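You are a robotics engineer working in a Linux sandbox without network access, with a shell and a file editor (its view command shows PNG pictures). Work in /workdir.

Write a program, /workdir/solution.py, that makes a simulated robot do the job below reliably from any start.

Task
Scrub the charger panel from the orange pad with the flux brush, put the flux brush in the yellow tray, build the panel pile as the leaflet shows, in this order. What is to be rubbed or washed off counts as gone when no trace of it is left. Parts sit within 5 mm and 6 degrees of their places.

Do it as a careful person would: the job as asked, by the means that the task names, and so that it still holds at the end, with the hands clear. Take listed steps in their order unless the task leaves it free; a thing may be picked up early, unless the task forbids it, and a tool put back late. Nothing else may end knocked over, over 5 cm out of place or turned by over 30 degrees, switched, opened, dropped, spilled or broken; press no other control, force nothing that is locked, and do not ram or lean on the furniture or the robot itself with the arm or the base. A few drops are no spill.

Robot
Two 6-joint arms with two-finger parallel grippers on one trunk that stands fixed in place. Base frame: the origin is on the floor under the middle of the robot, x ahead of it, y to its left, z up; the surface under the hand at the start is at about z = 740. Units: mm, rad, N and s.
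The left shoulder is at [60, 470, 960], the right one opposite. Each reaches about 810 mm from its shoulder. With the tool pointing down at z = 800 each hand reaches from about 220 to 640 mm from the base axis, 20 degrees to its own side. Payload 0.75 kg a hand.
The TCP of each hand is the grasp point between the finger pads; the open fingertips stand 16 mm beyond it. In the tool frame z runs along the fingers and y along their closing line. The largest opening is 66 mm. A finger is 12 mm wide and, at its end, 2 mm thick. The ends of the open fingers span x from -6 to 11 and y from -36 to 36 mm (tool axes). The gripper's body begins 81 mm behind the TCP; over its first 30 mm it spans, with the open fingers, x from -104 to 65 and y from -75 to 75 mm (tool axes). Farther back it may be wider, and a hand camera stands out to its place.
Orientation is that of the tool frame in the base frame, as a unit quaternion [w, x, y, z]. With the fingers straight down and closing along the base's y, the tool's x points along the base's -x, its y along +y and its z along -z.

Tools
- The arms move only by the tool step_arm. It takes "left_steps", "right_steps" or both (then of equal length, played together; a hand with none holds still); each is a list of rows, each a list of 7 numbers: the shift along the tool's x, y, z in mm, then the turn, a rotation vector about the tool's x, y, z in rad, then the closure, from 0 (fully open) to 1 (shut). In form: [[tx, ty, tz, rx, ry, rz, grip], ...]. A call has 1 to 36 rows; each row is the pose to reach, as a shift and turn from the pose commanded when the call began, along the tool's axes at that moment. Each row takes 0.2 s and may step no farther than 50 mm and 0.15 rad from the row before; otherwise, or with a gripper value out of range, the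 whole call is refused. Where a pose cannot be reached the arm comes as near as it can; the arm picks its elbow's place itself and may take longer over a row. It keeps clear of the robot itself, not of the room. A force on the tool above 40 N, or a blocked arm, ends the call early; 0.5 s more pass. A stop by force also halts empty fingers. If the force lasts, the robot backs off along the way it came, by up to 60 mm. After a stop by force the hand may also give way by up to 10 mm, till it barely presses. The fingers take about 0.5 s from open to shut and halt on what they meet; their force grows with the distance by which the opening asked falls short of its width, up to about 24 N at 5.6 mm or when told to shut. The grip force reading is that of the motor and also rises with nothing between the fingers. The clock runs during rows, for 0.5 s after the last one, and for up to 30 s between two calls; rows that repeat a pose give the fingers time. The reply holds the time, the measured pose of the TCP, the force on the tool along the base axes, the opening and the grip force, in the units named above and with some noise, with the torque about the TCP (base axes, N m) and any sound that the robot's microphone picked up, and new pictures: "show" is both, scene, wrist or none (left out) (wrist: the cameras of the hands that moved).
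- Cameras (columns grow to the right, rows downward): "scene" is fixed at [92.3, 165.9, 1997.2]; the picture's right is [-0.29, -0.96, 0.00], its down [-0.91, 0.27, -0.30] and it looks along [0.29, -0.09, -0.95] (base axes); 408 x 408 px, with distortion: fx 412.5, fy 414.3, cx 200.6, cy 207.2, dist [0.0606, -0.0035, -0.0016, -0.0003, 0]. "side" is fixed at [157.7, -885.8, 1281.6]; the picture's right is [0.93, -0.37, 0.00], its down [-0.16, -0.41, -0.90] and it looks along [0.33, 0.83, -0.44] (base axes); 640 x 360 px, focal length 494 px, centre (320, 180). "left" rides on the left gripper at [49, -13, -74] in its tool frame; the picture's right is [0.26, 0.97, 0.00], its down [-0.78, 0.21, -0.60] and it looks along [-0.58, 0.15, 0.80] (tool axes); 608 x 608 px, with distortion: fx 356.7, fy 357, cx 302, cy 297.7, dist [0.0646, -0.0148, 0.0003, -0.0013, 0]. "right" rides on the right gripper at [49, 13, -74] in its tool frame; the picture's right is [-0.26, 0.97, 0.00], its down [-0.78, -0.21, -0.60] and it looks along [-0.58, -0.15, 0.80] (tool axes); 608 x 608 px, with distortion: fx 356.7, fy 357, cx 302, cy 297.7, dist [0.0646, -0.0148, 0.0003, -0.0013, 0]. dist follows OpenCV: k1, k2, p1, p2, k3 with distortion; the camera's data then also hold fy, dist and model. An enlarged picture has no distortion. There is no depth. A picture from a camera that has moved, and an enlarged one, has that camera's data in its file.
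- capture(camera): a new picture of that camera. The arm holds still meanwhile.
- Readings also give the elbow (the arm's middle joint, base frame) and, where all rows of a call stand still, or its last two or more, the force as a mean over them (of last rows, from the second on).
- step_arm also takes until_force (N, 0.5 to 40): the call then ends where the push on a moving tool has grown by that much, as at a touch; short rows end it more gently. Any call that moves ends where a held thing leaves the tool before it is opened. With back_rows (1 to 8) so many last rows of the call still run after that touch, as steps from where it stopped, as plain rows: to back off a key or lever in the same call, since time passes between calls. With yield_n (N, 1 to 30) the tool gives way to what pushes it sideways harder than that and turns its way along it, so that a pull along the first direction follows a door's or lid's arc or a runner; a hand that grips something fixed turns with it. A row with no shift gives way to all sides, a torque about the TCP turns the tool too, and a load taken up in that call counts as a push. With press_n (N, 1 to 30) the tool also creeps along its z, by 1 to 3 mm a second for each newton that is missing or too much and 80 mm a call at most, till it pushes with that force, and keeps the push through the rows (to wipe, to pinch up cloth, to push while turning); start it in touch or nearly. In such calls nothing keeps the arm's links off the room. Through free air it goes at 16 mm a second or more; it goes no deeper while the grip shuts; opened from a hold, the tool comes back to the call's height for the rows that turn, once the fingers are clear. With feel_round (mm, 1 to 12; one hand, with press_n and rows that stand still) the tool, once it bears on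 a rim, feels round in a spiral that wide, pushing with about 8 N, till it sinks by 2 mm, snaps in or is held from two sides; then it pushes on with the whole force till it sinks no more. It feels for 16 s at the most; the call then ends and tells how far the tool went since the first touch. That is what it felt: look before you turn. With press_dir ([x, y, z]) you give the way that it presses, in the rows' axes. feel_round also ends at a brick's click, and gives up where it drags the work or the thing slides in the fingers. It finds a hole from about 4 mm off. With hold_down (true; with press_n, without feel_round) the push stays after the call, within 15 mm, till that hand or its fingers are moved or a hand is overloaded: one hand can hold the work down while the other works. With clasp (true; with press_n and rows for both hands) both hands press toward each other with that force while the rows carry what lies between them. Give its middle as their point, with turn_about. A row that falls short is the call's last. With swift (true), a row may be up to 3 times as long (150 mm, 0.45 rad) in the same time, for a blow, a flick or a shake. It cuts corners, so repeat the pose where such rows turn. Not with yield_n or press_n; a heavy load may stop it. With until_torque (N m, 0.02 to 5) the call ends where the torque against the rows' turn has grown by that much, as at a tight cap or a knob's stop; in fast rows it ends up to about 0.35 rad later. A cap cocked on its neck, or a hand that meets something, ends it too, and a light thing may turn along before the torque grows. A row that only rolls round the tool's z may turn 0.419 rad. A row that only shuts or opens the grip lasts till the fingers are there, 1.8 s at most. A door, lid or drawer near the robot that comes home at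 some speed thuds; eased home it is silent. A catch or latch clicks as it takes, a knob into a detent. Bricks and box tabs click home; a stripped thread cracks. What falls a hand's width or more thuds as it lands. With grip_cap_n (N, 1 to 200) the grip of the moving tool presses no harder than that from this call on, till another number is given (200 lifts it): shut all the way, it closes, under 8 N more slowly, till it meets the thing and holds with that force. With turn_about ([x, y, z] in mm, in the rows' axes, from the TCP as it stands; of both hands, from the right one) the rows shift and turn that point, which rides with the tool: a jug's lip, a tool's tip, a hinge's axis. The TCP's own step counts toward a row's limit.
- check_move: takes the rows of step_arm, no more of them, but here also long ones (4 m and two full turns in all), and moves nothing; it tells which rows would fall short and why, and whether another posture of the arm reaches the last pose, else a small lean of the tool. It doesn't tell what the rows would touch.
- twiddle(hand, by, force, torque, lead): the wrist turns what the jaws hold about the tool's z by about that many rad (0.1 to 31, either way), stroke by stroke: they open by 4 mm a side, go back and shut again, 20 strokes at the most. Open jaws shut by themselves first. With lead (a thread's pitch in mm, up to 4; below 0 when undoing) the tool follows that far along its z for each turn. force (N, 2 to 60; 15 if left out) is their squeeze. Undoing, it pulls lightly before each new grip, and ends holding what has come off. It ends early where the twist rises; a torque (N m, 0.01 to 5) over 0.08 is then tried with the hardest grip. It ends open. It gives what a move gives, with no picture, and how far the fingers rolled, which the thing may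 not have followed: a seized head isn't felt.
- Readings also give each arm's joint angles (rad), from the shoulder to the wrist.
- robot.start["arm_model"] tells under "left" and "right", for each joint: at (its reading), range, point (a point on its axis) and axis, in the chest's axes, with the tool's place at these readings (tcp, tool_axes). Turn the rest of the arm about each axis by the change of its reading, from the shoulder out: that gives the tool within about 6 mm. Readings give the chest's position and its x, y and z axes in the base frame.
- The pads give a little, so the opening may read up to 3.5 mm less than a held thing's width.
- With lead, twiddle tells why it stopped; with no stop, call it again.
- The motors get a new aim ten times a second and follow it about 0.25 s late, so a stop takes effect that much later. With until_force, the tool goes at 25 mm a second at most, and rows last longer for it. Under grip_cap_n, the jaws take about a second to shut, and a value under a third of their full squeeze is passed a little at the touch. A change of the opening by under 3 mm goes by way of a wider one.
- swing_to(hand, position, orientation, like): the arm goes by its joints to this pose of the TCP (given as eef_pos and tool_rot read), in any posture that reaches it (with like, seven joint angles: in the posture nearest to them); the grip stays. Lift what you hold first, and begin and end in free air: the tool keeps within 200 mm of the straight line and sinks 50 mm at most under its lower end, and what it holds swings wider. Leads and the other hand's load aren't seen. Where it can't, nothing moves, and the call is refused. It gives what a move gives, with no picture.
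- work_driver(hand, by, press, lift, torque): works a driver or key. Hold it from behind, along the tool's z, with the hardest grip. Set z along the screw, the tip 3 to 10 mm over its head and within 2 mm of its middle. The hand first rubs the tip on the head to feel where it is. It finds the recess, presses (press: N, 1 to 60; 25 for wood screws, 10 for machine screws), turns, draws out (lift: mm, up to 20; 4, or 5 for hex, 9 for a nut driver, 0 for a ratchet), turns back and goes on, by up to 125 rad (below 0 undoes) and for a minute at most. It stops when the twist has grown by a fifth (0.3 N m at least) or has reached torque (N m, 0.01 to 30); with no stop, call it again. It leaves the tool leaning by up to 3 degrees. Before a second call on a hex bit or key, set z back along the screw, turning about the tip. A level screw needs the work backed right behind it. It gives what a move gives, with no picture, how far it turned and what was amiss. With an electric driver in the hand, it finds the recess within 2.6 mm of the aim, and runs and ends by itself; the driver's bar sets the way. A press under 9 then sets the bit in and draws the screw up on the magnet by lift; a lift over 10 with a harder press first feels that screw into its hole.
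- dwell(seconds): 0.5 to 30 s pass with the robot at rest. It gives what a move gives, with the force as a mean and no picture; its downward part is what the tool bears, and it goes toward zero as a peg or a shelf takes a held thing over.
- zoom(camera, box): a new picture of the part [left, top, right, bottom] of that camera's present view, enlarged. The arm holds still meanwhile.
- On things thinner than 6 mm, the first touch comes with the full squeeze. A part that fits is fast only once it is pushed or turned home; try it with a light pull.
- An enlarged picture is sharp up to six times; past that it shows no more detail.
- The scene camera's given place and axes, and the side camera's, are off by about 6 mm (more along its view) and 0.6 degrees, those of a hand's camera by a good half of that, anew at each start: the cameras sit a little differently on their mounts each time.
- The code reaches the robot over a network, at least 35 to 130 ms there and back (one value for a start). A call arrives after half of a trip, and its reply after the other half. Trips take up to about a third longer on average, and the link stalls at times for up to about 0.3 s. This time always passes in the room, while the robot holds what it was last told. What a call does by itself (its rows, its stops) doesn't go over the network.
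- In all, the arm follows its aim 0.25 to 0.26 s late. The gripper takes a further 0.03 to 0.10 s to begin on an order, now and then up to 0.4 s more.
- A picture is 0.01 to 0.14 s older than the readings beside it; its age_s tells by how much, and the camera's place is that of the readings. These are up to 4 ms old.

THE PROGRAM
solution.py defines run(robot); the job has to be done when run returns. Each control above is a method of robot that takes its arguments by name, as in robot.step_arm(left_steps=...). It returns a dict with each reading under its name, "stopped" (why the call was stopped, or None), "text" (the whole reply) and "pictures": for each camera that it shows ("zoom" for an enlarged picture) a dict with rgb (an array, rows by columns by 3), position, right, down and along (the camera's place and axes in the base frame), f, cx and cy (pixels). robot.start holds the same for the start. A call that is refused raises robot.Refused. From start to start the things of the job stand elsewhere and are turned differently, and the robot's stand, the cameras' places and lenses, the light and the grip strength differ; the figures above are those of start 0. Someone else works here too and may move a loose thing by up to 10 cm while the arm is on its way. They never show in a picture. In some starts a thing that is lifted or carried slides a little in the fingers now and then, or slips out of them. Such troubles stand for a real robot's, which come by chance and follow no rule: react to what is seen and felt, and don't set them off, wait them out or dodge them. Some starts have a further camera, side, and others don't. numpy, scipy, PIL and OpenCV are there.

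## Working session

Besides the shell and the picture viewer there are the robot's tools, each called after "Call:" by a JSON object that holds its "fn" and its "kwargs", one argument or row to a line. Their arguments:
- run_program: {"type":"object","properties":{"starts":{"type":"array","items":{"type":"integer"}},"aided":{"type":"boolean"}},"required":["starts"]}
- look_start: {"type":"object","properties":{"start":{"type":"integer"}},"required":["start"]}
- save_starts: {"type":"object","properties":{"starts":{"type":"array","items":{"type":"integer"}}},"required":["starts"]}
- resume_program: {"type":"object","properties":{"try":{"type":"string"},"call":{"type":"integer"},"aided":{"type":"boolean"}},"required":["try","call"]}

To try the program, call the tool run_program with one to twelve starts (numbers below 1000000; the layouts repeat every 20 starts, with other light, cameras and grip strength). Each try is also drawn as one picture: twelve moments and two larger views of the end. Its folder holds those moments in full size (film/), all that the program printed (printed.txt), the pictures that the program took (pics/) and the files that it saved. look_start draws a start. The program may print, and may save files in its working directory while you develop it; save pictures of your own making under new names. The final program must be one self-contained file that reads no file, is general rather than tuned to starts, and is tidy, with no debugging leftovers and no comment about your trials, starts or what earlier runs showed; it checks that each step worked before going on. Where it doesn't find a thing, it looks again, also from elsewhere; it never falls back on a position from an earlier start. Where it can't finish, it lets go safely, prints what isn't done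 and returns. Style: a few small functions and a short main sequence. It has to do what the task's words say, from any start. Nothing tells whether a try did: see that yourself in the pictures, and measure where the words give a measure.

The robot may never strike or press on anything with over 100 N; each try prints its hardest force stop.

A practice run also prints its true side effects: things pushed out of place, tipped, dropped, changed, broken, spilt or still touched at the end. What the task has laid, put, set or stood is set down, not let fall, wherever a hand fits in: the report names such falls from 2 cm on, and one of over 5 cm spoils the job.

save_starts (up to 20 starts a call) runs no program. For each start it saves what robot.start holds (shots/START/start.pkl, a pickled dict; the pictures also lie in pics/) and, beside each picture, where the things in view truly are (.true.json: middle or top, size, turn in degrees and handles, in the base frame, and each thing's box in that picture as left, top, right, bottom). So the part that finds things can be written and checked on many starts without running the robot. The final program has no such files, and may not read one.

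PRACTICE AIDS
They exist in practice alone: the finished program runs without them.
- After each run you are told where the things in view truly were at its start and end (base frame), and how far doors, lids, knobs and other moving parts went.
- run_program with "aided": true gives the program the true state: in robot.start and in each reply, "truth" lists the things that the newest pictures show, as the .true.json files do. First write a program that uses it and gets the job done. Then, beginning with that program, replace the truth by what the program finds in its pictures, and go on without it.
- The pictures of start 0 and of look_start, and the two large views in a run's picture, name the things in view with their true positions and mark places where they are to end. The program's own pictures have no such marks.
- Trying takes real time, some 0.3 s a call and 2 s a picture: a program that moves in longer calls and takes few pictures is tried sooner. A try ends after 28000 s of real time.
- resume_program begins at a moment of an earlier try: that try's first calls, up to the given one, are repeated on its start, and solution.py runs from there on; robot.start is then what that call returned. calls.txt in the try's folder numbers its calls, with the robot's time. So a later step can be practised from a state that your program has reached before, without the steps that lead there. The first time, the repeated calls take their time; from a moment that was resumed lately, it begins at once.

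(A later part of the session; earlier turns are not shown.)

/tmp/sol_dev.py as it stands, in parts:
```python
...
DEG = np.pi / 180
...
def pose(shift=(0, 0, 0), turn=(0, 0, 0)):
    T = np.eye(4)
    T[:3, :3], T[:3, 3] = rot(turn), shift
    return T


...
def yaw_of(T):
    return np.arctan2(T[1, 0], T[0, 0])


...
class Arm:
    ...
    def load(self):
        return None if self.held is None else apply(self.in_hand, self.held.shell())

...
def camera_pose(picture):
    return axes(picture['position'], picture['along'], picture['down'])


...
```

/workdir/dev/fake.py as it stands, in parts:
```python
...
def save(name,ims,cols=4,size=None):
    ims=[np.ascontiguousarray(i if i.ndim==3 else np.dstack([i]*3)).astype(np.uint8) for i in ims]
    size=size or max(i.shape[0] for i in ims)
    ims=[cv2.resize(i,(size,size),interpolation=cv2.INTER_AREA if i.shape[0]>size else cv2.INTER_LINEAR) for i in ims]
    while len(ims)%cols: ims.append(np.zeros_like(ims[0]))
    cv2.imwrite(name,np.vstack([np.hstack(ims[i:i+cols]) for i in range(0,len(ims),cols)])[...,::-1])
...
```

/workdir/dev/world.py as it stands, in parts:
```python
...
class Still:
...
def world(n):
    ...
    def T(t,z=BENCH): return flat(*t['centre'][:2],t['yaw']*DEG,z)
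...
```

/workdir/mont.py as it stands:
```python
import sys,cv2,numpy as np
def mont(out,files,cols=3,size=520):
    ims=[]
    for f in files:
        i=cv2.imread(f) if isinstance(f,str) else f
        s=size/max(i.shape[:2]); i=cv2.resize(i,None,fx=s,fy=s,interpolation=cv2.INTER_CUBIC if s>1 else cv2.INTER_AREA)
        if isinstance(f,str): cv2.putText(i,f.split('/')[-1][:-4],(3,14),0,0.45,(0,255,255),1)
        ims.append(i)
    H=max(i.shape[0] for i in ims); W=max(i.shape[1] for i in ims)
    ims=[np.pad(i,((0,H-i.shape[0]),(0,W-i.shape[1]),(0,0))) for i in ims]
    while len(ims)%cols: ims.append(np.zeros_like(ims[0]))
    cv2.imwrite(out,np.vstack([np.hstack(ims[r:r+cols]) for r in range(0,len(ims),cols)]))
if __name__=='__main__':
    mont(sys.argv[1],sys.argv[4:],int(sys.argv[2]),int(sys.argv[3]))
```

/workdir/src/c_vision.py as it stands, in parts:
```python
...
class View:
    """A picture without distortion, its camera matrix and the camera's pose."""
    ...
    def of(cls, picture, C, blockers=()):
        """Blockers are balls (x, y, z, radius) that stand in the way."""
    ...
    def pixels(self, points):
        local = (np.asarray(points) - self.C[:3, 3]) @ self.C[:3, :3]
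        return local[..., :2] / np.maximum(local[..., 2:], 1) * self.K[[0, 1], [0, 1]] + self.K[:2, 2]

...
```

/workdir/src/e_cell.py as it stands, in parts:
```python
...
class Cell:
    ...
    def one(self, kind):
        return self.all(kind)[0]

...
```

```bash
cd /workdir; grep -n -B8 -A4 "passed its limit" runs/034_start25/log.txt | cut -c1-420; echo; grep -n -B8 -A6 "passed its limit" runs/034_start38/log.txt | cut -c1-420; echo; grep -n -B3 -A4 "left the tool" runs/034_start50/log.txt | cut -c1-420; sed -n 290,330p runs/034_start38/printed.txt | cut -c1-200
```

```text
4-11.7 swing_to right n=0 pos=[21.2, -333.3, 1050.7] q=[1.874, -0.817, 0.0, 2.253, -0.017, 1.592, 0.62] F=[1.0, -0.5, -1.5] w=66.1 []
5-36.6 step_arm left n=14 pos=[267.2, 373.6, 867.5] q=[0.522, 0.26, 0.0, 2.086, -0.099, 1.454, 0.532] F=[-4.0, 1.0, 2.0] w=65.8 []
6-43.9 step_arm left n=21 pos=[290.8, 496.9, 839.7] q=[-0.01, -0.241, 0.0, 2.723, -0.349, 0.368, -2.009] F=[7.9, -1.3, -3.2] w=65.8 []
7-44.7 step_arm left n=1 pos=[290.6, 496.9, 839.6] q=[-0.01, -0.241, 0.0, 2.723, -0.347, 0.367, -2.011] F=[8.4, -0.6, -4.3] w=65.8 []
8-50.9 step_arm left n=17 pos=[315.3, -54.2, 880.0] q=[1.349, 0.895, 0.0, 0.923, -0.757, 1.361, -0.778] F=[-3.6, 19.8, 0.7] w=65.8 []
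9-57.7 step_arm left n=20 pos=[462.7, 244.2, 1222.1] q=[0.403, -0.054, 0.0, 1.286, 0.276, 1.168, 0.045] F=[11.2, -5.0, 9.0] w=65.8 []
10-62.5 step_arm left n=21 pos=[430.3, 504.6, 1024.0] q=[-0.426, -0.195, 0.0, 2.1, 0.82, 0.983, 1.094] F=[1.4, 1.2, 4.8] w=65.8 []
11-65.5 step_arm left n=12 pos=[310.2, 534.9, 872.2] q=[-0.771, -0.075, 0.0, 2.562, 0.963, 0.897, 1.616] F=[1.1, 1.6, 4.3] w=65.8 []
12:71.3 step_arm left n=30 pos=[410.6, 577.3, 1016.4] q=[-0.482, -0.374, 0.0, 2.34, 0.803, 0.487, 1.798] F=[-6.8, -3.0, 4.3] w=65.0 ['stops so far: 1, the hardest at 62 N', 'stopped in row 13 (left hand): the force on the tool passed its limit at 62 N (the readings are from after the stop); the commanded pose is now the measured one']
13-72.1 swing_to left n=0 pos=[410.1, 577.1, 1016.5] q=[-0.483, -0.374, 0.0, 2.342, 0.805, 0.492, 1.792] F=[-1.3, -0.8, -1.8] w=65.7 ['stops so far: 1, the hardest at 62 N']
14-73.1 step_arm left n=2 pos=[409.8, 577.2, 1016.5] q=[-0.483, -0.374, 0.0, 2.342, 0.805, 0.492, 1.792] F=[-1.6, -1.2, -0.1] w=65.7 ['stops so far: 1, the hardest at 62 N']
15-74.9 step_arm left n=6 pos=[382.1, 574.3, 1039.9] q=[-0.538, -0.501, 0.0, 2.354, 0.726, 0.606, 1.859] F=[8.6, 2.8, 0.7] w=66.0 ['stops so far: 1, the hardest at 62 N']
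16-79.6 step_arm left n=20 pos=[190.8, 271.2, 1035.8] q=[0.742, -0.667, 0.0, 2.302, 0.326, 1.152, 1.168] F=[1.8, -0.3, -6.3] w=66.0 ['stops so far: 1, the hardest at 62 N']

323-805.9 step_arm left n=9 pos=[503.4, 35.7, 820.4] q=[0.873, 0.962, 0.0, 0.871, -0.351, 1.08, -2.194] F=[0.9, -0.5, -7.5] w=30.8 []
324-807.4 step_arm left n=4 pos=[503.5, 36.2, 855.1] q=[0.873, 0.92, 0.0, 0.836, -0.339, 1.154, -2.224] F=[3.5, -3.9, -6.4] w=30.8 []
325-811.8 step_arm left n=19 pos=[23.1, 337.7, 1052.2] q=[1.841, -0.82, 0.0, 2.248, 0.0, 1.616, 0.574] F=[-0.7, -5.3, 3.8] w=30.8 []
326-817.0 step_arm left n=18 pos=[540.3, 489.2, 992.9] q=[-0.04, 0.452, 0.0, 1.155, 0.003, 1.553, -0.077] F=[-14.3, -0.2, -2.5] w=25.5 []
327-818.6 step_arm left n=3 pos=[542.8, 483.3, 970.5] q=[-0.03, 0.468, 0.0, 1.204, 0.007, 1.491, -0.079] F=[1.0, -0.6, 3.5] w=25.5 []
328-820.2 step_arm left n=5 pos=[544.3, 483.9, 933.2] q=[-0.03, 0.49, 0.0, 1.293, 0.003, 1.37, -0.079] F=[2.1, -1.2, 4.3] w=25.5 []
329-821.4 step_arm left n=2 pos=[544.4, 484.6, 932.6] q=[-0.03, 0.492, 0.0, 1.293, 0.0, 1.37, -0.079] F=[-1.3, 0.0, 4.5] w=2.8 []
330-824.2 step_arm left n=11 pos=[542.0, 484.6, 993.0] q=[-0.031, 0.457, 0.0, 1.148, 0.0, 1.553, -0.079] F=[1.5, -0.6, -6.7] w=2.8 []
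331:826.0 step_arm left n=27 pos=[536.6, 477.6, 1021.0] q=[-0.035, 0.391, 0.0, 1.161, 0.045, 1.553, -0.136] F=[-7.6, -1.1, -0.9] w=2.8 ['stops so far: 1, the hardest at 40 N', 'stopped in row 3 (left hand): the force on the tool passed its limit at 40 N (the readings are from after the stop); the commanded pose is now the measured one']
332-826.8 swing_to left n=0 pos=[536.8, 477.7, 1020.9] q=[-0.035, 0.391, 0.0, 1.161, 0.044, 1.553, -0.136] F=[-1.3, -0.1, -0.9] w=2.8 ['stops so far: 1, the hardest at 40 N']
333-829.2 step_arm left n=9 pos=[536.0, 477.7, 1077.6] q=[-0.033, 0.424, 0.0, 0.916, 0.044, 1.772, -0.127] F=[-18.3, -1.2, -10.2] w=2.8 ['stops so far: 1, the hardest at 40 N']
334-833.5 step_arm left n=18 pos=[23.9, 335.0, 1054.5] q=[1.845, -0.819, 0.0, 2.239, -0.009, 1.613, 0.586] F=[-0.1, -5.5, 6.1] w=2.9 ['stops so far: 1, the hardest at 40 N']
335-860.8 step_arm left n=36 pos=[475.2, 62.0, 872.0] q=[1.077, 0.803, 0.0, 1.597, -1.848, 1.11, 0.82] F=[-6.5, 9.8, 4.9] w=3.1 ['stops so far: 1, the hardest at 40 N']
336-861.6 step_arm left n=1 pos=[475.4, 61.4, 872.5] q=[1.077, 0.803, 0.0, 1.597, -1.852, 1.11, 0.819] F=[-6.5, 8.6, 5.4] w=3.1 ['stops so far: 1, the hardest at 40 N']
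337-863.3 step_arm left n=2 pos=[471.1, 61.5, 861.0] q=[1.087, 0.829, 0.0, 1.583, -1.826, 1.124, 0.812] F=[-4.8, 10.7, 5.4] w=3.1 ['stops so far: 1, the hardest at 40 N']

111-357.8 step_arm left n=2 pos=[423.9, 288.1, 773.6] q=[0.623, 0.426, 0.0, 2.234, -1.511, 0.332, -1.011] F=[-4.1, 1.5, 2.2] w=33.6 []
112-359.6 step_arm left n=6 pos=[423.0, 288.7, 759.8] q=[0.627, 0.471, 0.0, 2.232, -1.635, 0.337, -0.88] F=[-3.7, 3.3, 7.4] w=33.5 []
113-360.8 step_arm left n=2 pos=[422.9, 288.0, 759.9] q=[0.628, 0.471, 0.0, 2.232, -1.637, 0.339, -0.874] F=[-4.5, 3.8, 7.3] w=22.6 []
114:363.1 step_arm left n=8 pos=[425.6, 287.2, 796.5] q=[0.625, 0.356, 0.0, 2.234, -1.353, 0.344, -1.185] F=[-3.3, 1.0, 3.8] w=0.2 ['stopped in row 8 (left hand): the held thing left the tool; the commanded pose is now the measured one']
115-363.9 swing_to left n=0 pos=[425.4, 287.2, 796.4] q=[0.625, 0.356, 0.0, 2.234, -1.349, 0.344, -1.187] F=[-2.3, 0.4, 1.3] w=0.2 []
116-365.1 step_arm left n=2 pos=[425.5, 287.1, 796.4] q=[0.625, 0.356, 0.0, 2.234, -1.347, 0.344, -1.189] F=[-2.7, 0.9, -0.1] w=8.0 []
117-367.1 step_arm left n=7 pos=[408.9, 285.3, 828.2] q=[0.663, 0.234, 0.0, 2.276, -1.152, 0.389, -1.363] F=[8.2, -4.0, -7.5] w=8.0 []
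118-371.7 step_arm left n=20 pos=[18.9, 330.6, 1050.9] q=[1.874, -0.813, 0.0, 2.251, -0.012, 1.578, 0.625] F=[0.4, -1.2, -4.6] w=8.0 []
Trouble: the left arm stopped: stopped in row 3 (left hand): the force on the tool passed its limit at 40 N (the readings are from after the stop); the commanded pose is now the measured one.
look 138 carrier 26/26 [ 0.1 -0.2  0.  -0.  -0.   0. ]
look 139 holder 18/18 [-0.5  0.3 -0.   0.   0.  -0. ]
look 140 tray 25/27 [-0.1 -0.2 -0.   0.   0.   0.1]
look 141 pad 28/28 [ 0.4 -0.8 -0.   0.   0.  -1.4]
look 142 brush 30/44 [ 0.2 -0.4 -0.  -0.   0.   0.2]
look 143 brush 0/44 [0. 0. 0. 0. 0. 0.]
look 144 brush 0/44 [0. 0. 0. 0. 0. 0.]
look 145 brush 8/44 [0. 0. 0. 0. 0. 0.]
look 146 brush 4/44 [0. 0. 0. 0. 0. 0.]
look 147 brush 5/44 [0. 0. 0. 0. 0. 0.]
look 148 brush 6/38 [0. 0. 0. 0. 0. 0.]
look 149 brush 7/44 [0. 0. 0. 0. 0. 0.]
look 150 brush 11/44 [0. 0. 0. 0. 0. 0.]
look 151 brush 10/44 [0. 0. 0. 0. 0. 0.]
look 152 brush 10/43 [0. 0. 0. 0. 0. 0.]
look 153 brush 29/44 [0. 0. 0. 0. 0. 0.]
look 154 carrier 18/18 [-0.  0.  0.  0. -0. -0.]
look 155 cover 31/32 [ 4.3 -1.7 -0.6 -0.6 -0.5 -1. ]
above t=865 off [ 0.5 -0.2 -0.5  0.1  0.1  0. ] F [-5.1, 9.3, 4.9]
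down t=867 off [ 0.1 -0.3 -0.8  0.2  0.2 -0.2] F [-4.8, 9.4, 5.4]
down t=868 off [ 0.1 -0.9  0.   0.2  0.2 -0.4] F [-4.8, 9.8, 5.8]
low t=871 off [-0.4 -0.3  0.8 -0.  -0.3 -0.2] F [-0.6, 0.6, -7.9]
snap 156
free t=874 off [ 0.8 -1.9  2.  -0.2 -0.4 -0.3] F [2.3, -3.0, 3.5]
look 157 carrier 25/26 [ 0.  0.  0.  0. -0.  0.]
off carrier [ 0. -0.  0. -0. -0. -0.]
look 158 cover 28/34 [ 0.  -0.7  0.  -0.  -0.   0.2]
off cover [   0.74    0.03   66.6  -180.     -0.3    -0.  ]
The panel is scrubbed, the brush lies in the tray and the pile is built.
```

```bash
cd /workdir; cat dev/ed.py; cat dev/world.py | head -60; ls runs/034_start25/film; ls runs/034_start25 | grep -v look
```

```text
import os
os.chdir('/workdir/src')
F={k[0]:k for k in os.listdir('.') if k.endswith('.py')}
def sub(k, old, new):
    path=F.get(k,k); s=open(path).read(); assert s.count(old)==1, (path, old, s.count(old)); open(path,'w').write(s.replace(old,new))
def cut(k, start, end, new):
    path=F.get(k,k); s=open(path).read(); i=s.index(start); j=s.index(end,i+1) if end else len(s); open(path,'w').write(s[:i]+new+s[j:])
import sys, json, glob
sys.path.insert(0,'/workdir/dev')
from fake import *
class Still:
    class Refused(Exception): pass
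    def __init__(s,n):
        s.start=pickle.load(open(f'/workdir/shots/{n}/start.pkl','rb'))
def set_q(cell,arm,q):
    cell.reply[f'{arm.hand}_joint angles']=np.insert(q-arm.errors[:6],2,0); arm.sent=q
def world(n):
    r=Still(n); cell=Cell(r); cell.reply=dict(r.start)
    for a in cell.arms: set_q(cell,a,PARKED)
    seen=[]
    for f in glob.glob(f'/workdir/shots/{n}/pics/*.true.json'):
        for t in json.load(open(f))['things']:
            if 'centre' in t and not any(u['name']==t['name'] and u['centre']==t['centre'] for u in seen): seen.append(t)
    def T(t,z=BENCH): return flat(*t['centre'][:2],t['yaw']*DEG,z)
    for t in seen:
        nm=t['name']
        if nm=='charger panel': cell.things.append(Thing('panel',T(t) if t['tilt']<90 else T(t)@raised(PARTS_DOWN,PAD)))
        if nm=='panel carrier': cell.things.append(Thing('carrier',T(t)))
        if nm=='flux brush': cell.things.append(Thing('brush',T(t)@ON_ITS_SIDE))
        if nm=='yellow tray': cell.things.append(Thing('tray',T(t)))
        if nm=='orange pad': cell.things.append(Thing('pad',T(t)))
        if nm=='leaflet': cell.things.append(Thing('leaflet',T(t)@LEANING))
        if nm=='cardboard cover': cell.things+=place(RACK,flat(*t['centre'][:2],(t['yaw']-90)*DEG)@pose((40,0,0)))
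    if not cell.all('pad'):
        p=[t for t in cell.all('panel') if t.T[2,2]<0][0]; cell.things.append(Thing('pad',flat(*p.T[:2,3],yaw_of(p.T))))
    middle=np.mean([t.T[:2,3] for t in cell.all('panel','carrier')],axis=0)
    if not cell.all('tray'): cell.things.append(Thing('tray',flat(middle[0]+60,middle[1]-470,-90*DEG)))
    if not cell.all('leaflet'): cell.things.append(Thing('leaflet',flat(middle[0]+275,middle[1]-60,-90*DEG)@LEANING))
    left = cell.one('holder').T[1, 3] + 150
    cell.furniture = [((middle[0], left, 0), (2000, 2000, 2000)), ((middle[0] + 290, -2000, 1050), (2000, 2000, 2000))]
    cell.area = cv2.convexHull(np.float32(np.vstack([apply(t.T, t.shell())[:, :2] for t in cell.but(cell.all('leaflet'))])))
    return cell
if __name__=='__main__':
    for n in range(20):
        c=world(n)
        print(n,' '.join(f"{t.kind[:2]}{'v' if t.kind=='panel' and t.T[2,2]<0 else ''}({t.T[0,3]:.0f},{t.T[1,3]:.0f},{yaw_of(t.T)/DEG:.0f})" for k in ('carrier','panel','brush','holder') for t in c.all(k)))
00_0s.png
01_37s.png
02_66s.png
03_105s.png
04_154s.png
05_198s.png
06_276s.png
07_360s.png
08_493s.png
09_681s.png
10_757s.png
11_885s.png
calls.txt
film
film.png
log.txt
pics
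printed.txt
solution.py
state0.pkl
state1.pkl
state2.pkl
state3.pkl
state4.pkl
state5.pkl
state6.pkl
state7.pkl
state8.pkl
```

```bash
cd /workdir; python - <<'E'
import json,glob
from PIL import Image
ims=[Image.open(f) for f in ['runs/034_start25/film/02_66s.png','runs/034_start25/film/00_0s.png']]
print([i.size for i in ims])
W=sum(i.size[0] for i in ims); H=max(i.size[1] for i in ims)
o=Image.new('RGB',(W,H)); x=0
for i in ims: o.paste(i,(x,0)); x+=i.size[0]
o.save('/tmp/a.png')
E
ls shots/5/pics shots/18/pics
```

```text
[(640, 400), (640, 400)]
shots/18/pics:
000_left.json
000_left.png
000_left.true.json
000_right.json
000_right.png
000_right.true.json
000_scene.json
000_scene.png
000_scene.true.json
000_side.json
000_side.png
000_side.true.json

shots/5/pics:
000_left.json
000_left.png
000_left.true.json
000_right.json
000_right.png
000_right.true.json
000_scene.json
000_scene.png
000_scene.true.json
000_side.json
000_side.png
000_side.true.json
```

View /tmp/a.png

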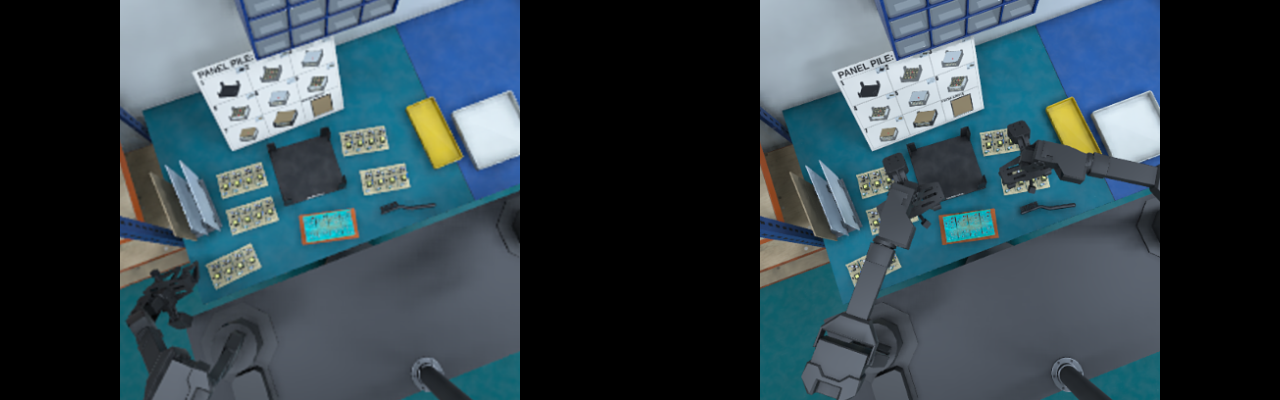

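```bash
cd /workdir; cat dev/fake.py; cat > dev/t18.py <<'E'
import sys; sys.path.insert(0,'/workdir/dev')
from fake import *
ims=[]
for run in sys.argv[1:]:
    s=pickle.load(open(f'/workdir/runs/{run}/state1.pkl','rb'))
    p=s['plain']; sc=p['scene']; e=p['scene_error']
    C=camera_pose(sc)@pose(e[:3],e[3:]); v=View.of(sc,C)
    print(run,p['furniture'],[ (k,T[:3,3].round(0),round(yaw_of(T)/DEG)) for k,T in s['things'] if k in('holder','leaflet','carrier')])
    im=cv2.resize(v.rgb,None,fx=2,fy=2,interpolation=cv2.INTER_CUBIC)
    (x0,y0,_),_=p['furniture'][0]
    def line(a,b,c): cv2.line(im,tuple((v.pixels(np.array(a,float))*2).astype(int).tolist()),tuple((v.pixels(np.array(b,float))*2).astype(int).tolist()),c,1)
    line((x0,y0,740),(x0,y0,1300),(255,0,255))
    for z in (740,900,1100,1300): line((x0,y0,z),(x0+400,y0,z),(255,0,255)); line((x0,y0,z),(x0,y0+200,z),(255,0,255))
    (x1,_,z1),_=p['furniture'][1]
    line((x1,-500,z1),(x1,500,z1),(255,255,0))
    ims.append(im)
cv2.imwrite('/tmp/a.png',np.hstack(ims)[...,::-1])
E
python dev/t18.py 034_start25 034_start38
```

```text
import pickle, sys, numpy as np, cv2, importlib.util, subprocess
subprocess.run('cd /workdir; cat src/[a-z]_*.py dev/debug.py > /tmp/sol_dev.py',shell=True)
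sys.path.insert(0,'/tmp')
from sol_dev import *
import sol_dev as S
class Fake:
    class Refused(Exception): pass
    def __init__(s,n):
        d=pickle.load(open(f'/workdir/data/m{n}.pkl','rb')); s.d=d
        s.start=dict(d['start']); s.start.update(d['reply']); s.start['truth']=d['start']['truth']; s.n=0; s.shown=[]
    def zoom(s,camera,box):
        s.n+=1
        sc=s.start['pictures']['scene']; k=408/(box[2]-box[0])
        K=np.array([[sc['f']*k,0,(sc['cx']-box[0])*k],[0,sc['f']*k,(sc['cy']-box[1])*k],[0,0,1]])
        out=None
        for t in [s.d['full']]+([t for _,t in s.d['tiles']] if k>1.3 else []):
            Kt=np.array([[t['f'],0,t['cx']],[0,t['f'],t['cy']],[0,0,1]]); H=K@np.linalg.inv(Kt)
            im=t['rgb']; r=t['f']/K[0,0]
            if r>1.2: im=cv2.GaussianBlur(im,(0,0),0.45*r)
            w=cv2.warpPerspective(im,H,(408,408),flags=cv2.INTER_CUBIC,borderMode=cv2.BORDER_REPLICATE)
            m=cv2.warpPerspective(np.ones((408,408),np.uint8),H,(408,408),flags=cv2.INTER_NEAREST)
            out=w if out is None else np.where(m[...,None]>0,w,out)
        s.shown.append(out)
        return dict(pictures=dict(zoom=dict(sc,rgb=out,f=K[0,0],fy=K[0,0],cx=K[0,2],cy=K[1,2],dist=[0]*5)))
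def save(name,ims,cols=4,size=None):
    ims=[np.ascontiguousarray(i if i.ndim==3 else np.dstack([i]*3)).astype(np.uint8) for i in ims]
    size=size or max(i.shape[0] for i in ims)
    ims=[cv2.resize(i,(size,size),interpolation=cv2.INTER_AREA if i.shape[0]>size else cv2.INTER_LINEAR) for i in ims]
    while len(ims)%cols: ims.append(np.zeros_like(ims[0]))
    cv2.imwrite(name,np.vstack([np.hstack(ims[i:i+cols]) for i in range(0,len(ims),cols)])[...,::-1])
def overlay(view,things):
    drawn,owner=draw(view,things); im=view.rgb.copy()
    e=cv2.Canny(drawn,60,120)>0; im[e]=(im[e]*0.4+np.array([255,0,255])*0.6); return im
034_start25 [((np.float64(422.93906177340006), np.float64(641.1055352604276), 0), (2000, 2000, 2000)), ((np.float64(712.9390617734), -2000, 1050), (2000, 2000, 2000))] [('carrier', array([506., 103., 740.]), -93), ('holder', array([506., 493., 740.]), -86), ('leaflet', array([733., 115., 872.]), -89)]
034_start38 [((np.float64(465.36993797422235), np.float64(587.2671737101898), 0), (2000, 2000, 2000)), ((np.float64(755.3699379742224), -2000, 1050), (2000, 2000, 2000))] [('carrier', array([564.,  54., 740.]), -92), ('holder', array([543., 444., 740.]), -91), ('leaflet', array([784., -18., 872.]), -95)]
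```

View /tmp/a.png

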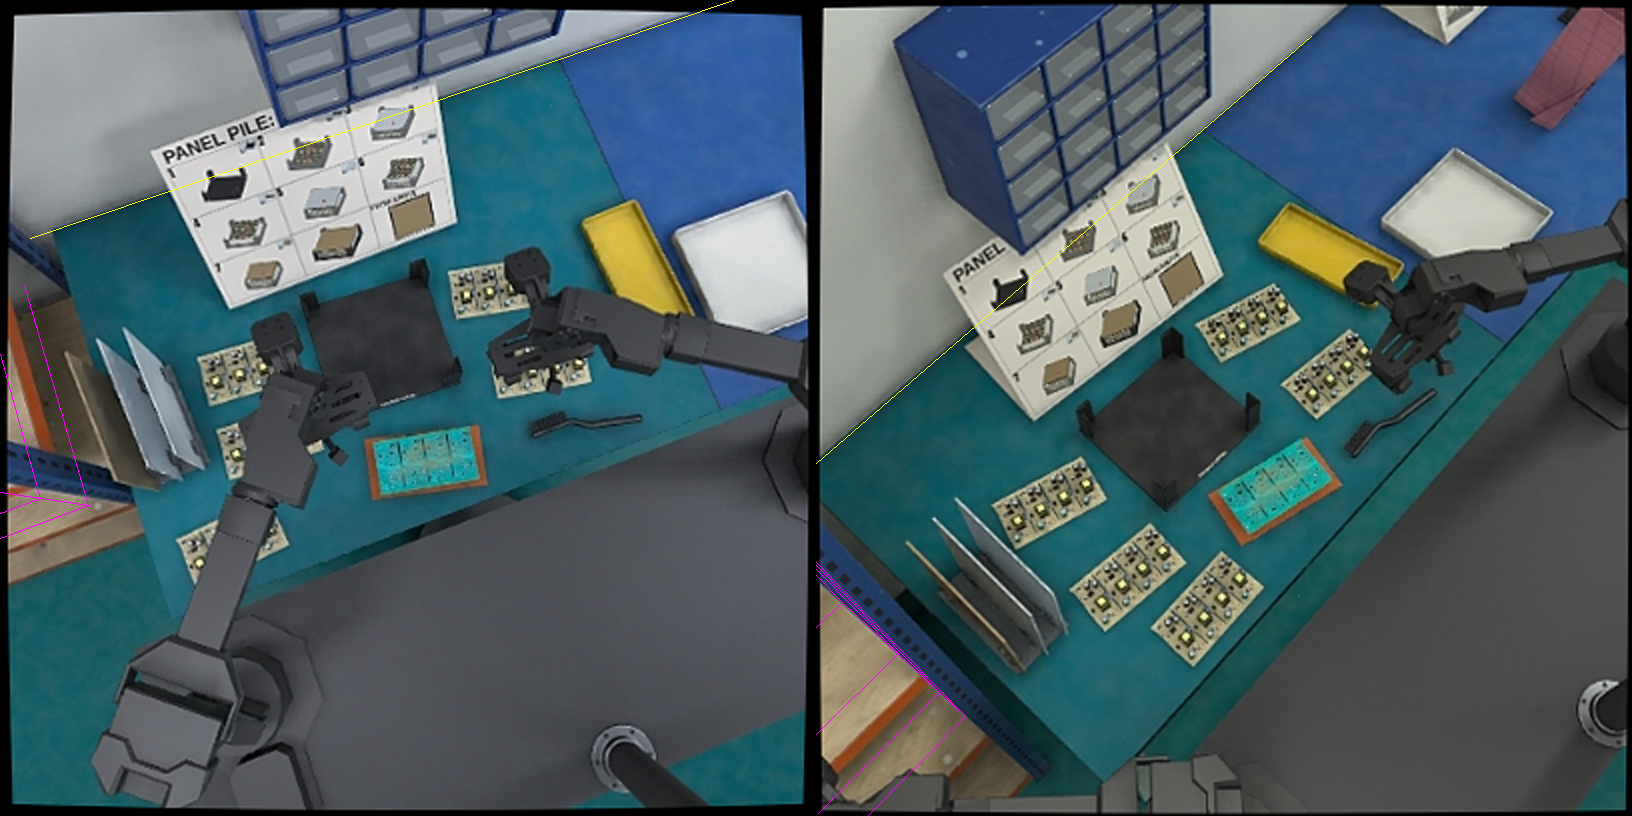

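```bash
cd /workdir; python mont.py /tmp/a.png 5 408 shots/{0..19}/pics/000_scene.png
```

```text
(no output)
```

View /tmp/a.png

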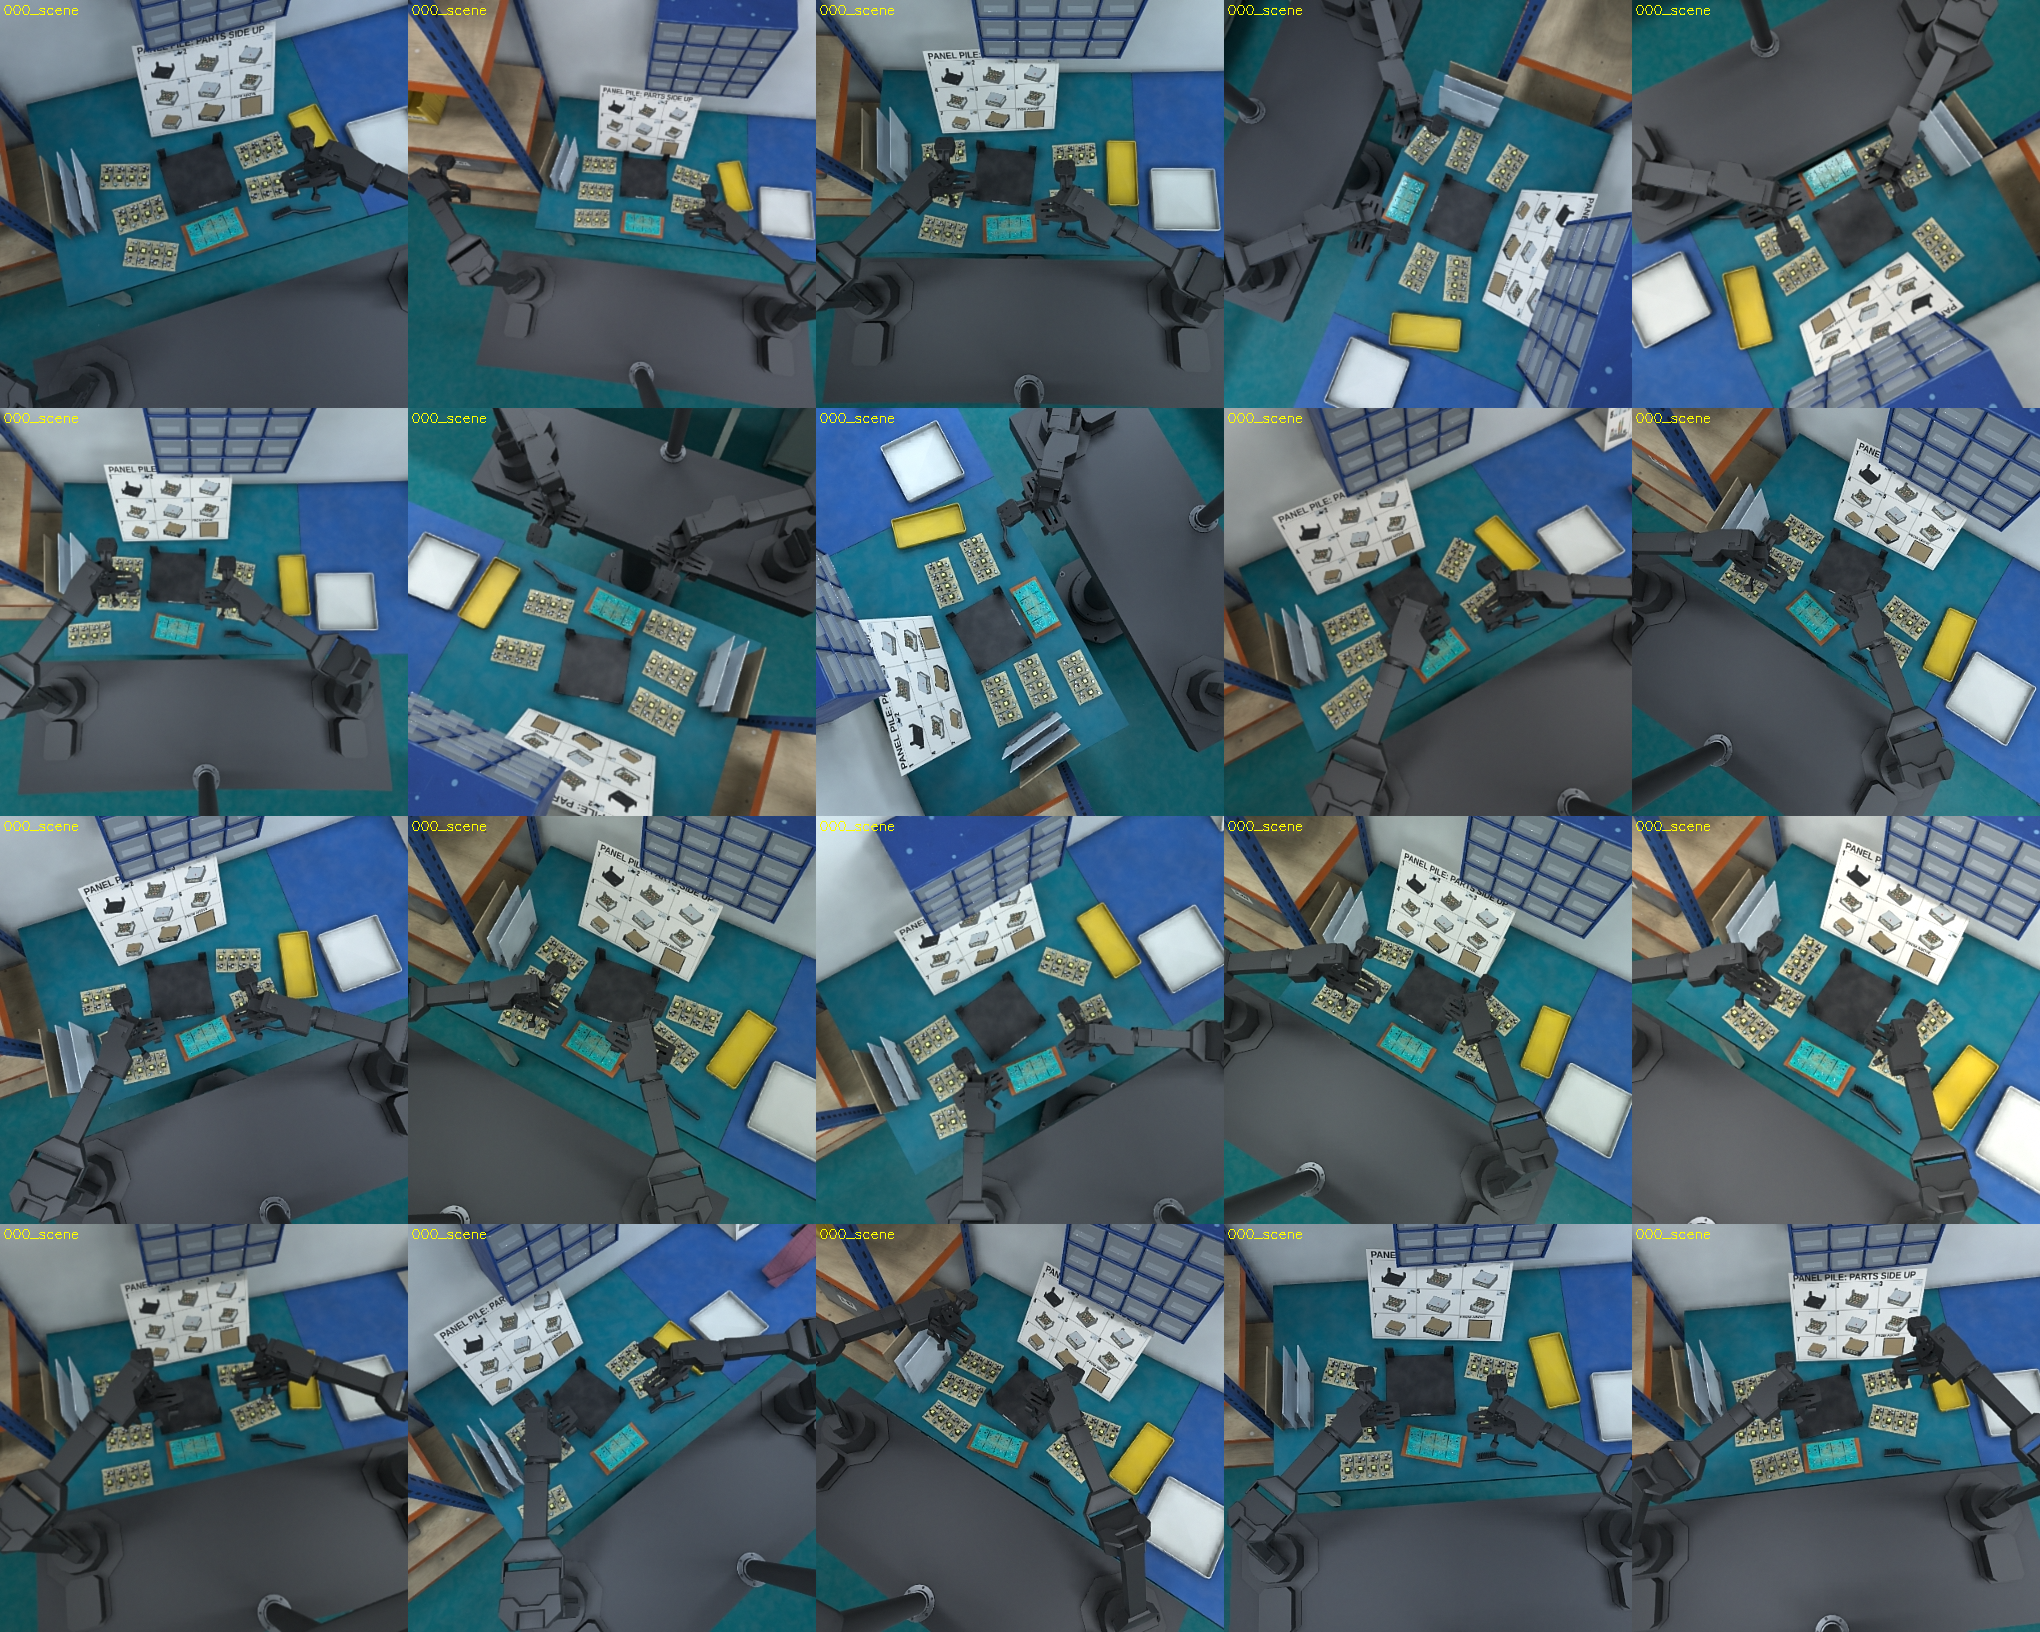

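```bash
cd /workdir; cat > dev/t19.py <<'E'
import sys; sys.path.insert(0,'/workdir/dev')
from world import *
ims=[]
def ortho(v,z):
    X,Y=np.meshgrid(np.arange(800,100,-2.),np.arange(900,200,-2.),indexing='ij')
    P=np.dstack([X,Y,np.full(X.shape,z)]); px=np.float32(v.pixels(P))
    return cv2.remap(v.rgb,px,None,cv2.INTER_LINEAR)
for n in map(int,sys.argv[1:]):
    c=world(n); pics=c.robot.start['pictures']
    (x0,y0,_),_=c.furniture[0]
    print(n,list(pics),round(x0),round(y0),c.one('holder').T[:2,3].round(),round(yaw_of(c.one('holder').T)/DEG),c.one('carrier').T[:2,3].round())
    for cam,z in (('scene',740),('side',740),('side',1100)):
        if cam not in pics: ims.append(np.zeros((350,350,3),np.uint8)); continue
        im=ortho(View.of(pics[cam],camera_pose(pics[cam])),z)
        im=np.uint8(np.clip(im*1.6,0,255))
        for k in range(0,350,50): im[k,::4]=255; im[::4,k]=255
        cv2.circle(im,(int((900-y0)/2),int((800-x0)/2)),3,(255,0,255),-1)
        cv2.putText(im,f'{n} {cam} {z}',(5,15),0,0.5,(255,255,0)); ims.append(im)
save('/tmp/a.png',ims,6)
E
python dev/t19.py 0 1 2 3 4 5 6 7 8 9
```

```text
0 ['scene', 'right', 'left', 'side'] 511 572 [590. 422.] -92 [575.  34.]
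1 ['scene', 'right', 'left', 'side'] 514 581 [581. 431.] -100 [598.  46.]
2 ['scene', 'right', 'left', 'side'] 425 640 [543. 490.] -85 [480.  93.]
3 ['scene', 'right', 'left', 'side'] 532 476 [470. 326.] -90 [584. -54.]
4 ['scene', 'right', 'left', 'side'] 381 528 [318. 378.] -83 [418.   0.]
5 ['scene', 'right', 'left', 'side'] 418 643 [500. 493.] -86 [500. 104.]
6 ['scene', 'right', 'left', 'side'] 515 581 [472. 431.] -89 [589.  41.]
7 ['scene', 'right', 'left', 'side'] 506 528 [581. 378.] -83 [560.  -7.]
8 ['scene', 'right', 'left', 'side'] 468 632 [535. 482.] -101 [557. 100.]
9 ['scene', 'right', 'left', 'side'] 410 538 [429. 388.] -84 [517.  -7.]
```

View /tmp/a.png

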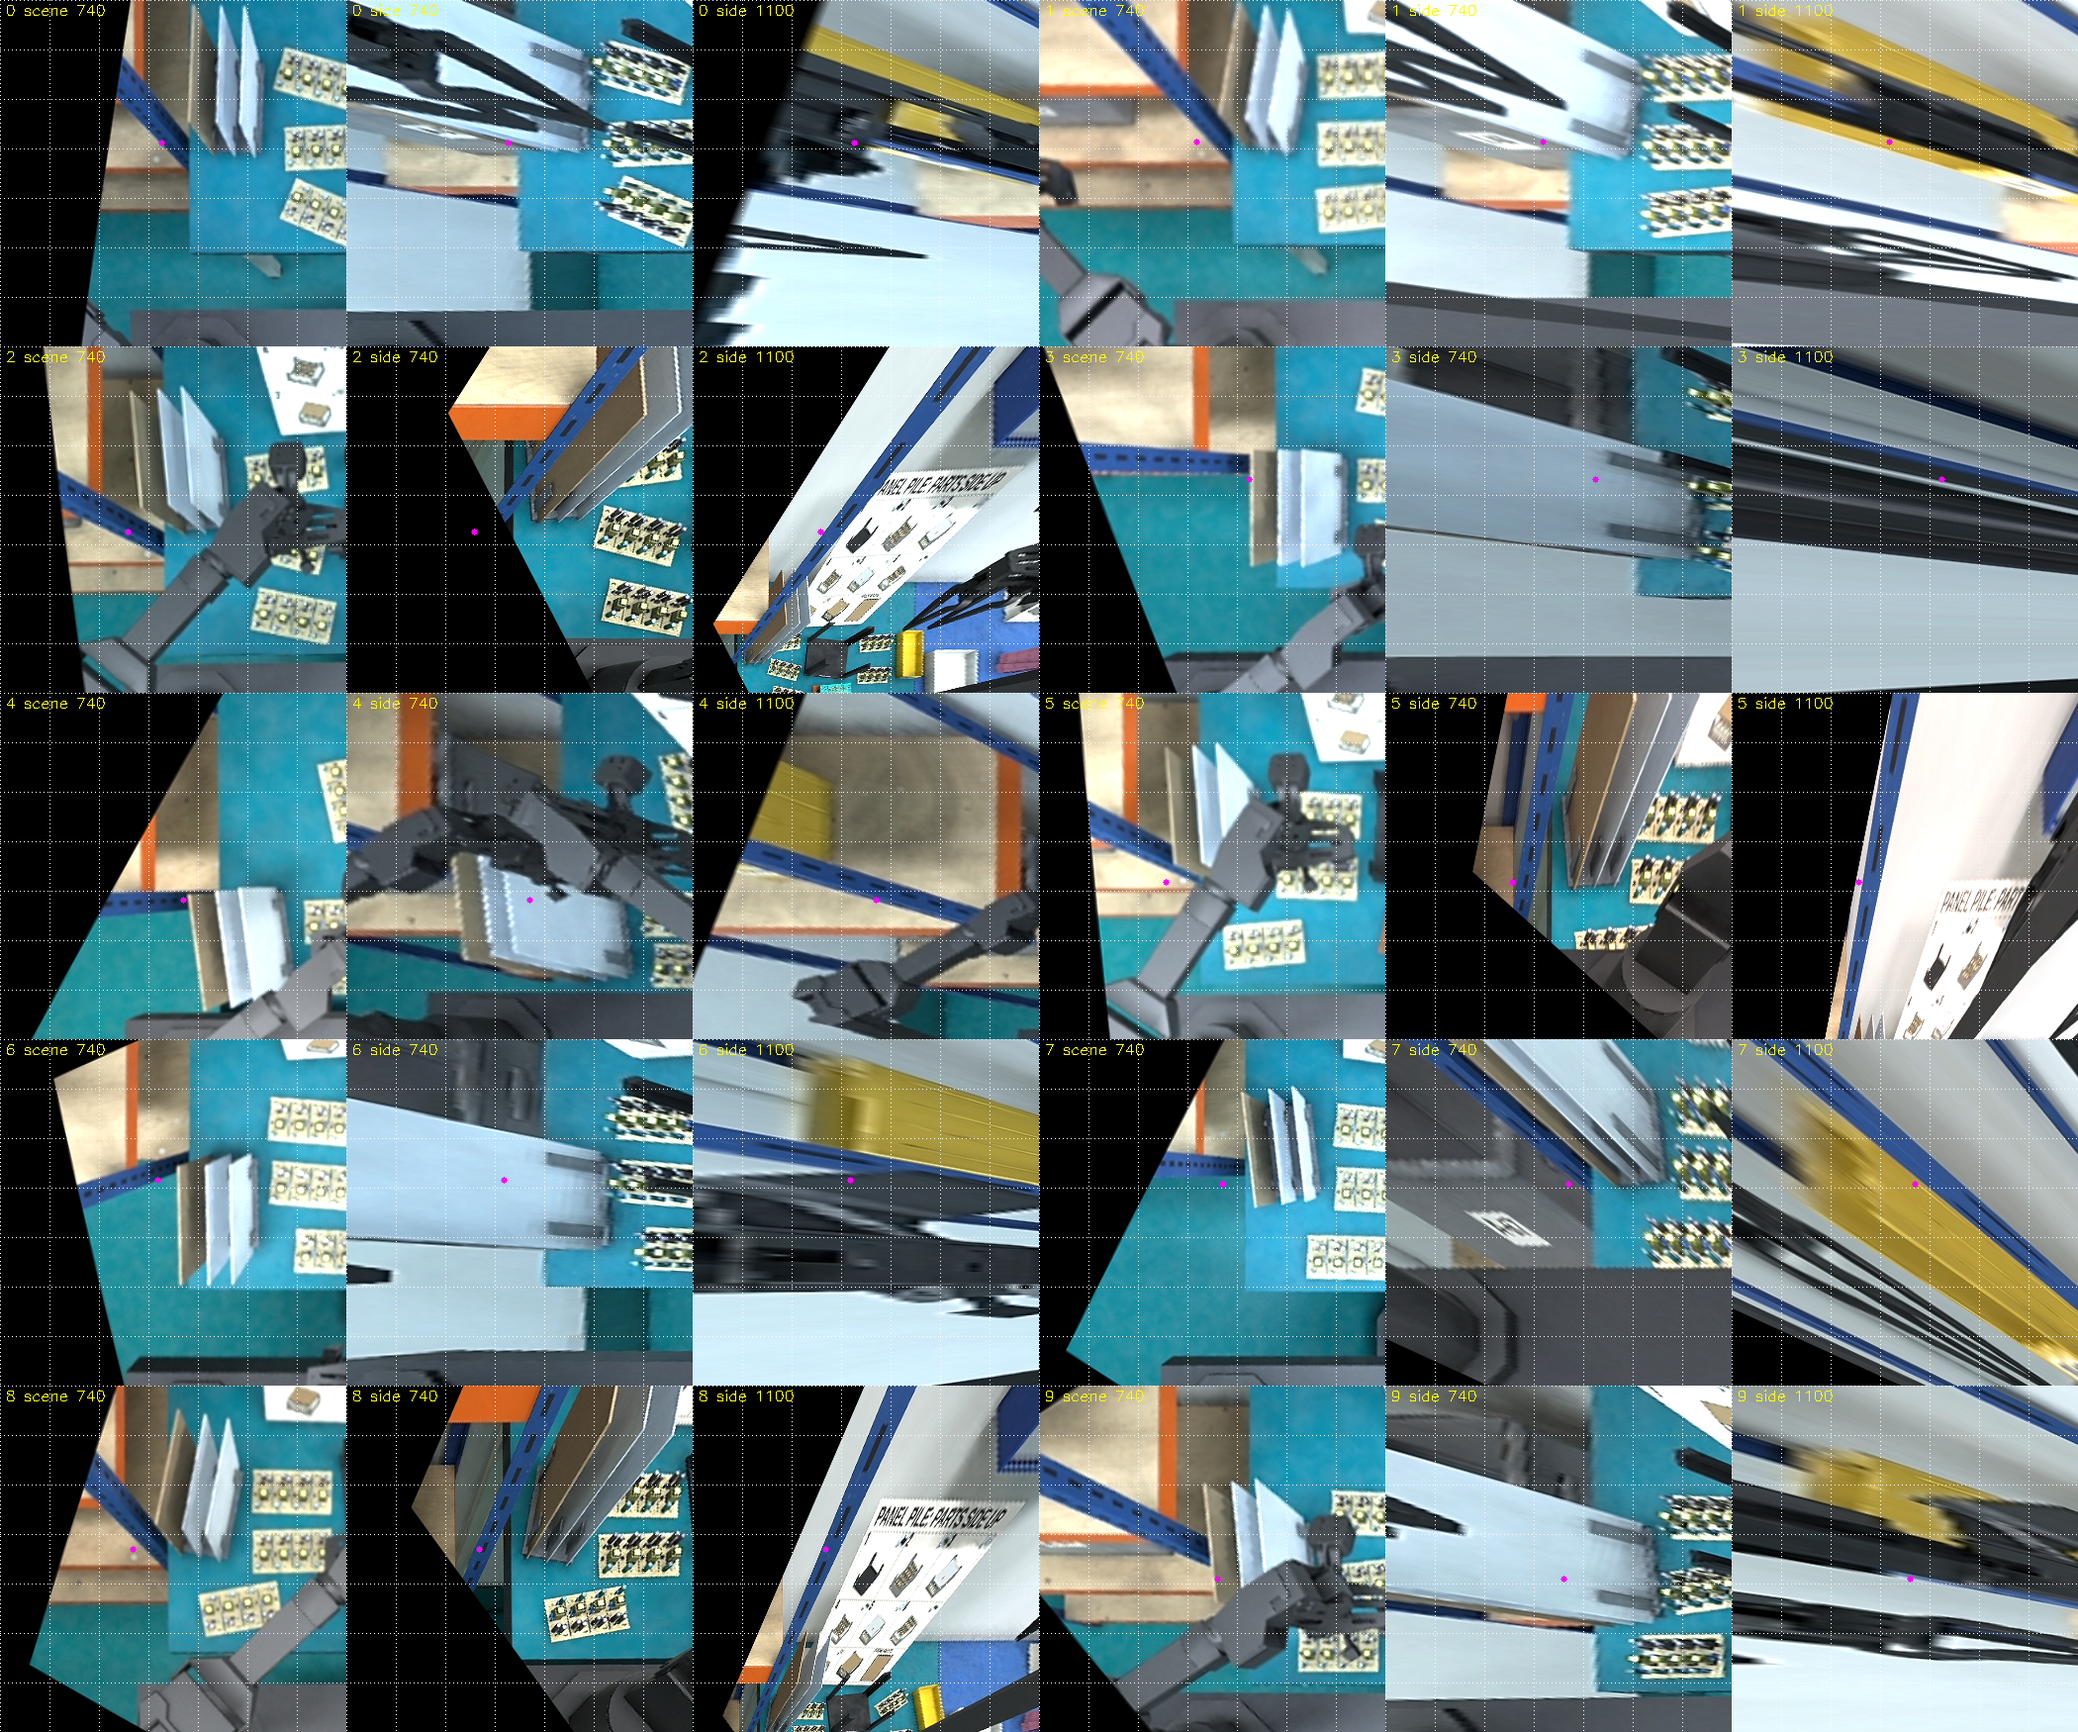

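```bash
cd /workdir; cat > dev/t20.py <<'E'
import sys; sys.path.insert(0,'/workdir/dev')
from world import *
corner={0:(290,516),1:(304,510),2:(176,566),3:(314,420),6:(300,518),7:(294,482),8:(264,566)}
PX,PY,W=225,35,40
ZS=[150,600,1050,1500]
ims=[]
for n,cam in [(1,'scene'),(1,'side'),(2,'side'),(8,'side'),(7,'side'),(0,'side')]:
    pics=Still(n).start['pictures']; v=View.of(pics[cam],camera_pose(pics[cam]))
    k=2 if cam=='scene' else 1.3
    im=np.uint8(np.clip(cv2.resize(v.rgb,None,fx=k,fy=k,interpolation=cv2.INTER_CUBIC)*1.3,0,255))
    bx,by=corner[n]
    def line(a,b,c):
        P=np.linspace(a,b,30)+[bx,by,0]; ok=(P-v.C[:3,3])@v.C[:3,2]>50
        cv2.polylines(im,[np.int32((v.pixels(P[ok])+.5)*k)],False,c,1)
    for dx,dy in ((0,0),(W,0),(0,W)): line((PX+dx,PY+dy,0),(PX+dx,PY+dy,1800),(255,0,255))
    for z in np.arange(700,1500,100):
        line((PX,PY,z),(PX+60,PY,z),(255,255,0))
        p=(v.pixels(np.array([PX+bx+60,PY+by,z],float))*k).astype(int); cv2.putText(im,str(z),tuple(p.tolist()),0,0.4,(255,255,0))
    line((0,0,740),(500,0,740),(0,255,0)); line((0,0,740),(0,-500,740),(0,255,0))
    o=np.zeros((560,832,3),np.uint8); h=min(560,im.shape[0]); o[:h,:im.shape[1]]=im[:h]; ims.append(o)
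cv2.imwrite('/tmp/a.png',np.vstack([np.hstack(ims[i:i+2]) for i in (0,2,4)])[...,::-1])
E
python dev/t20.py
```

```text
(no output)
```

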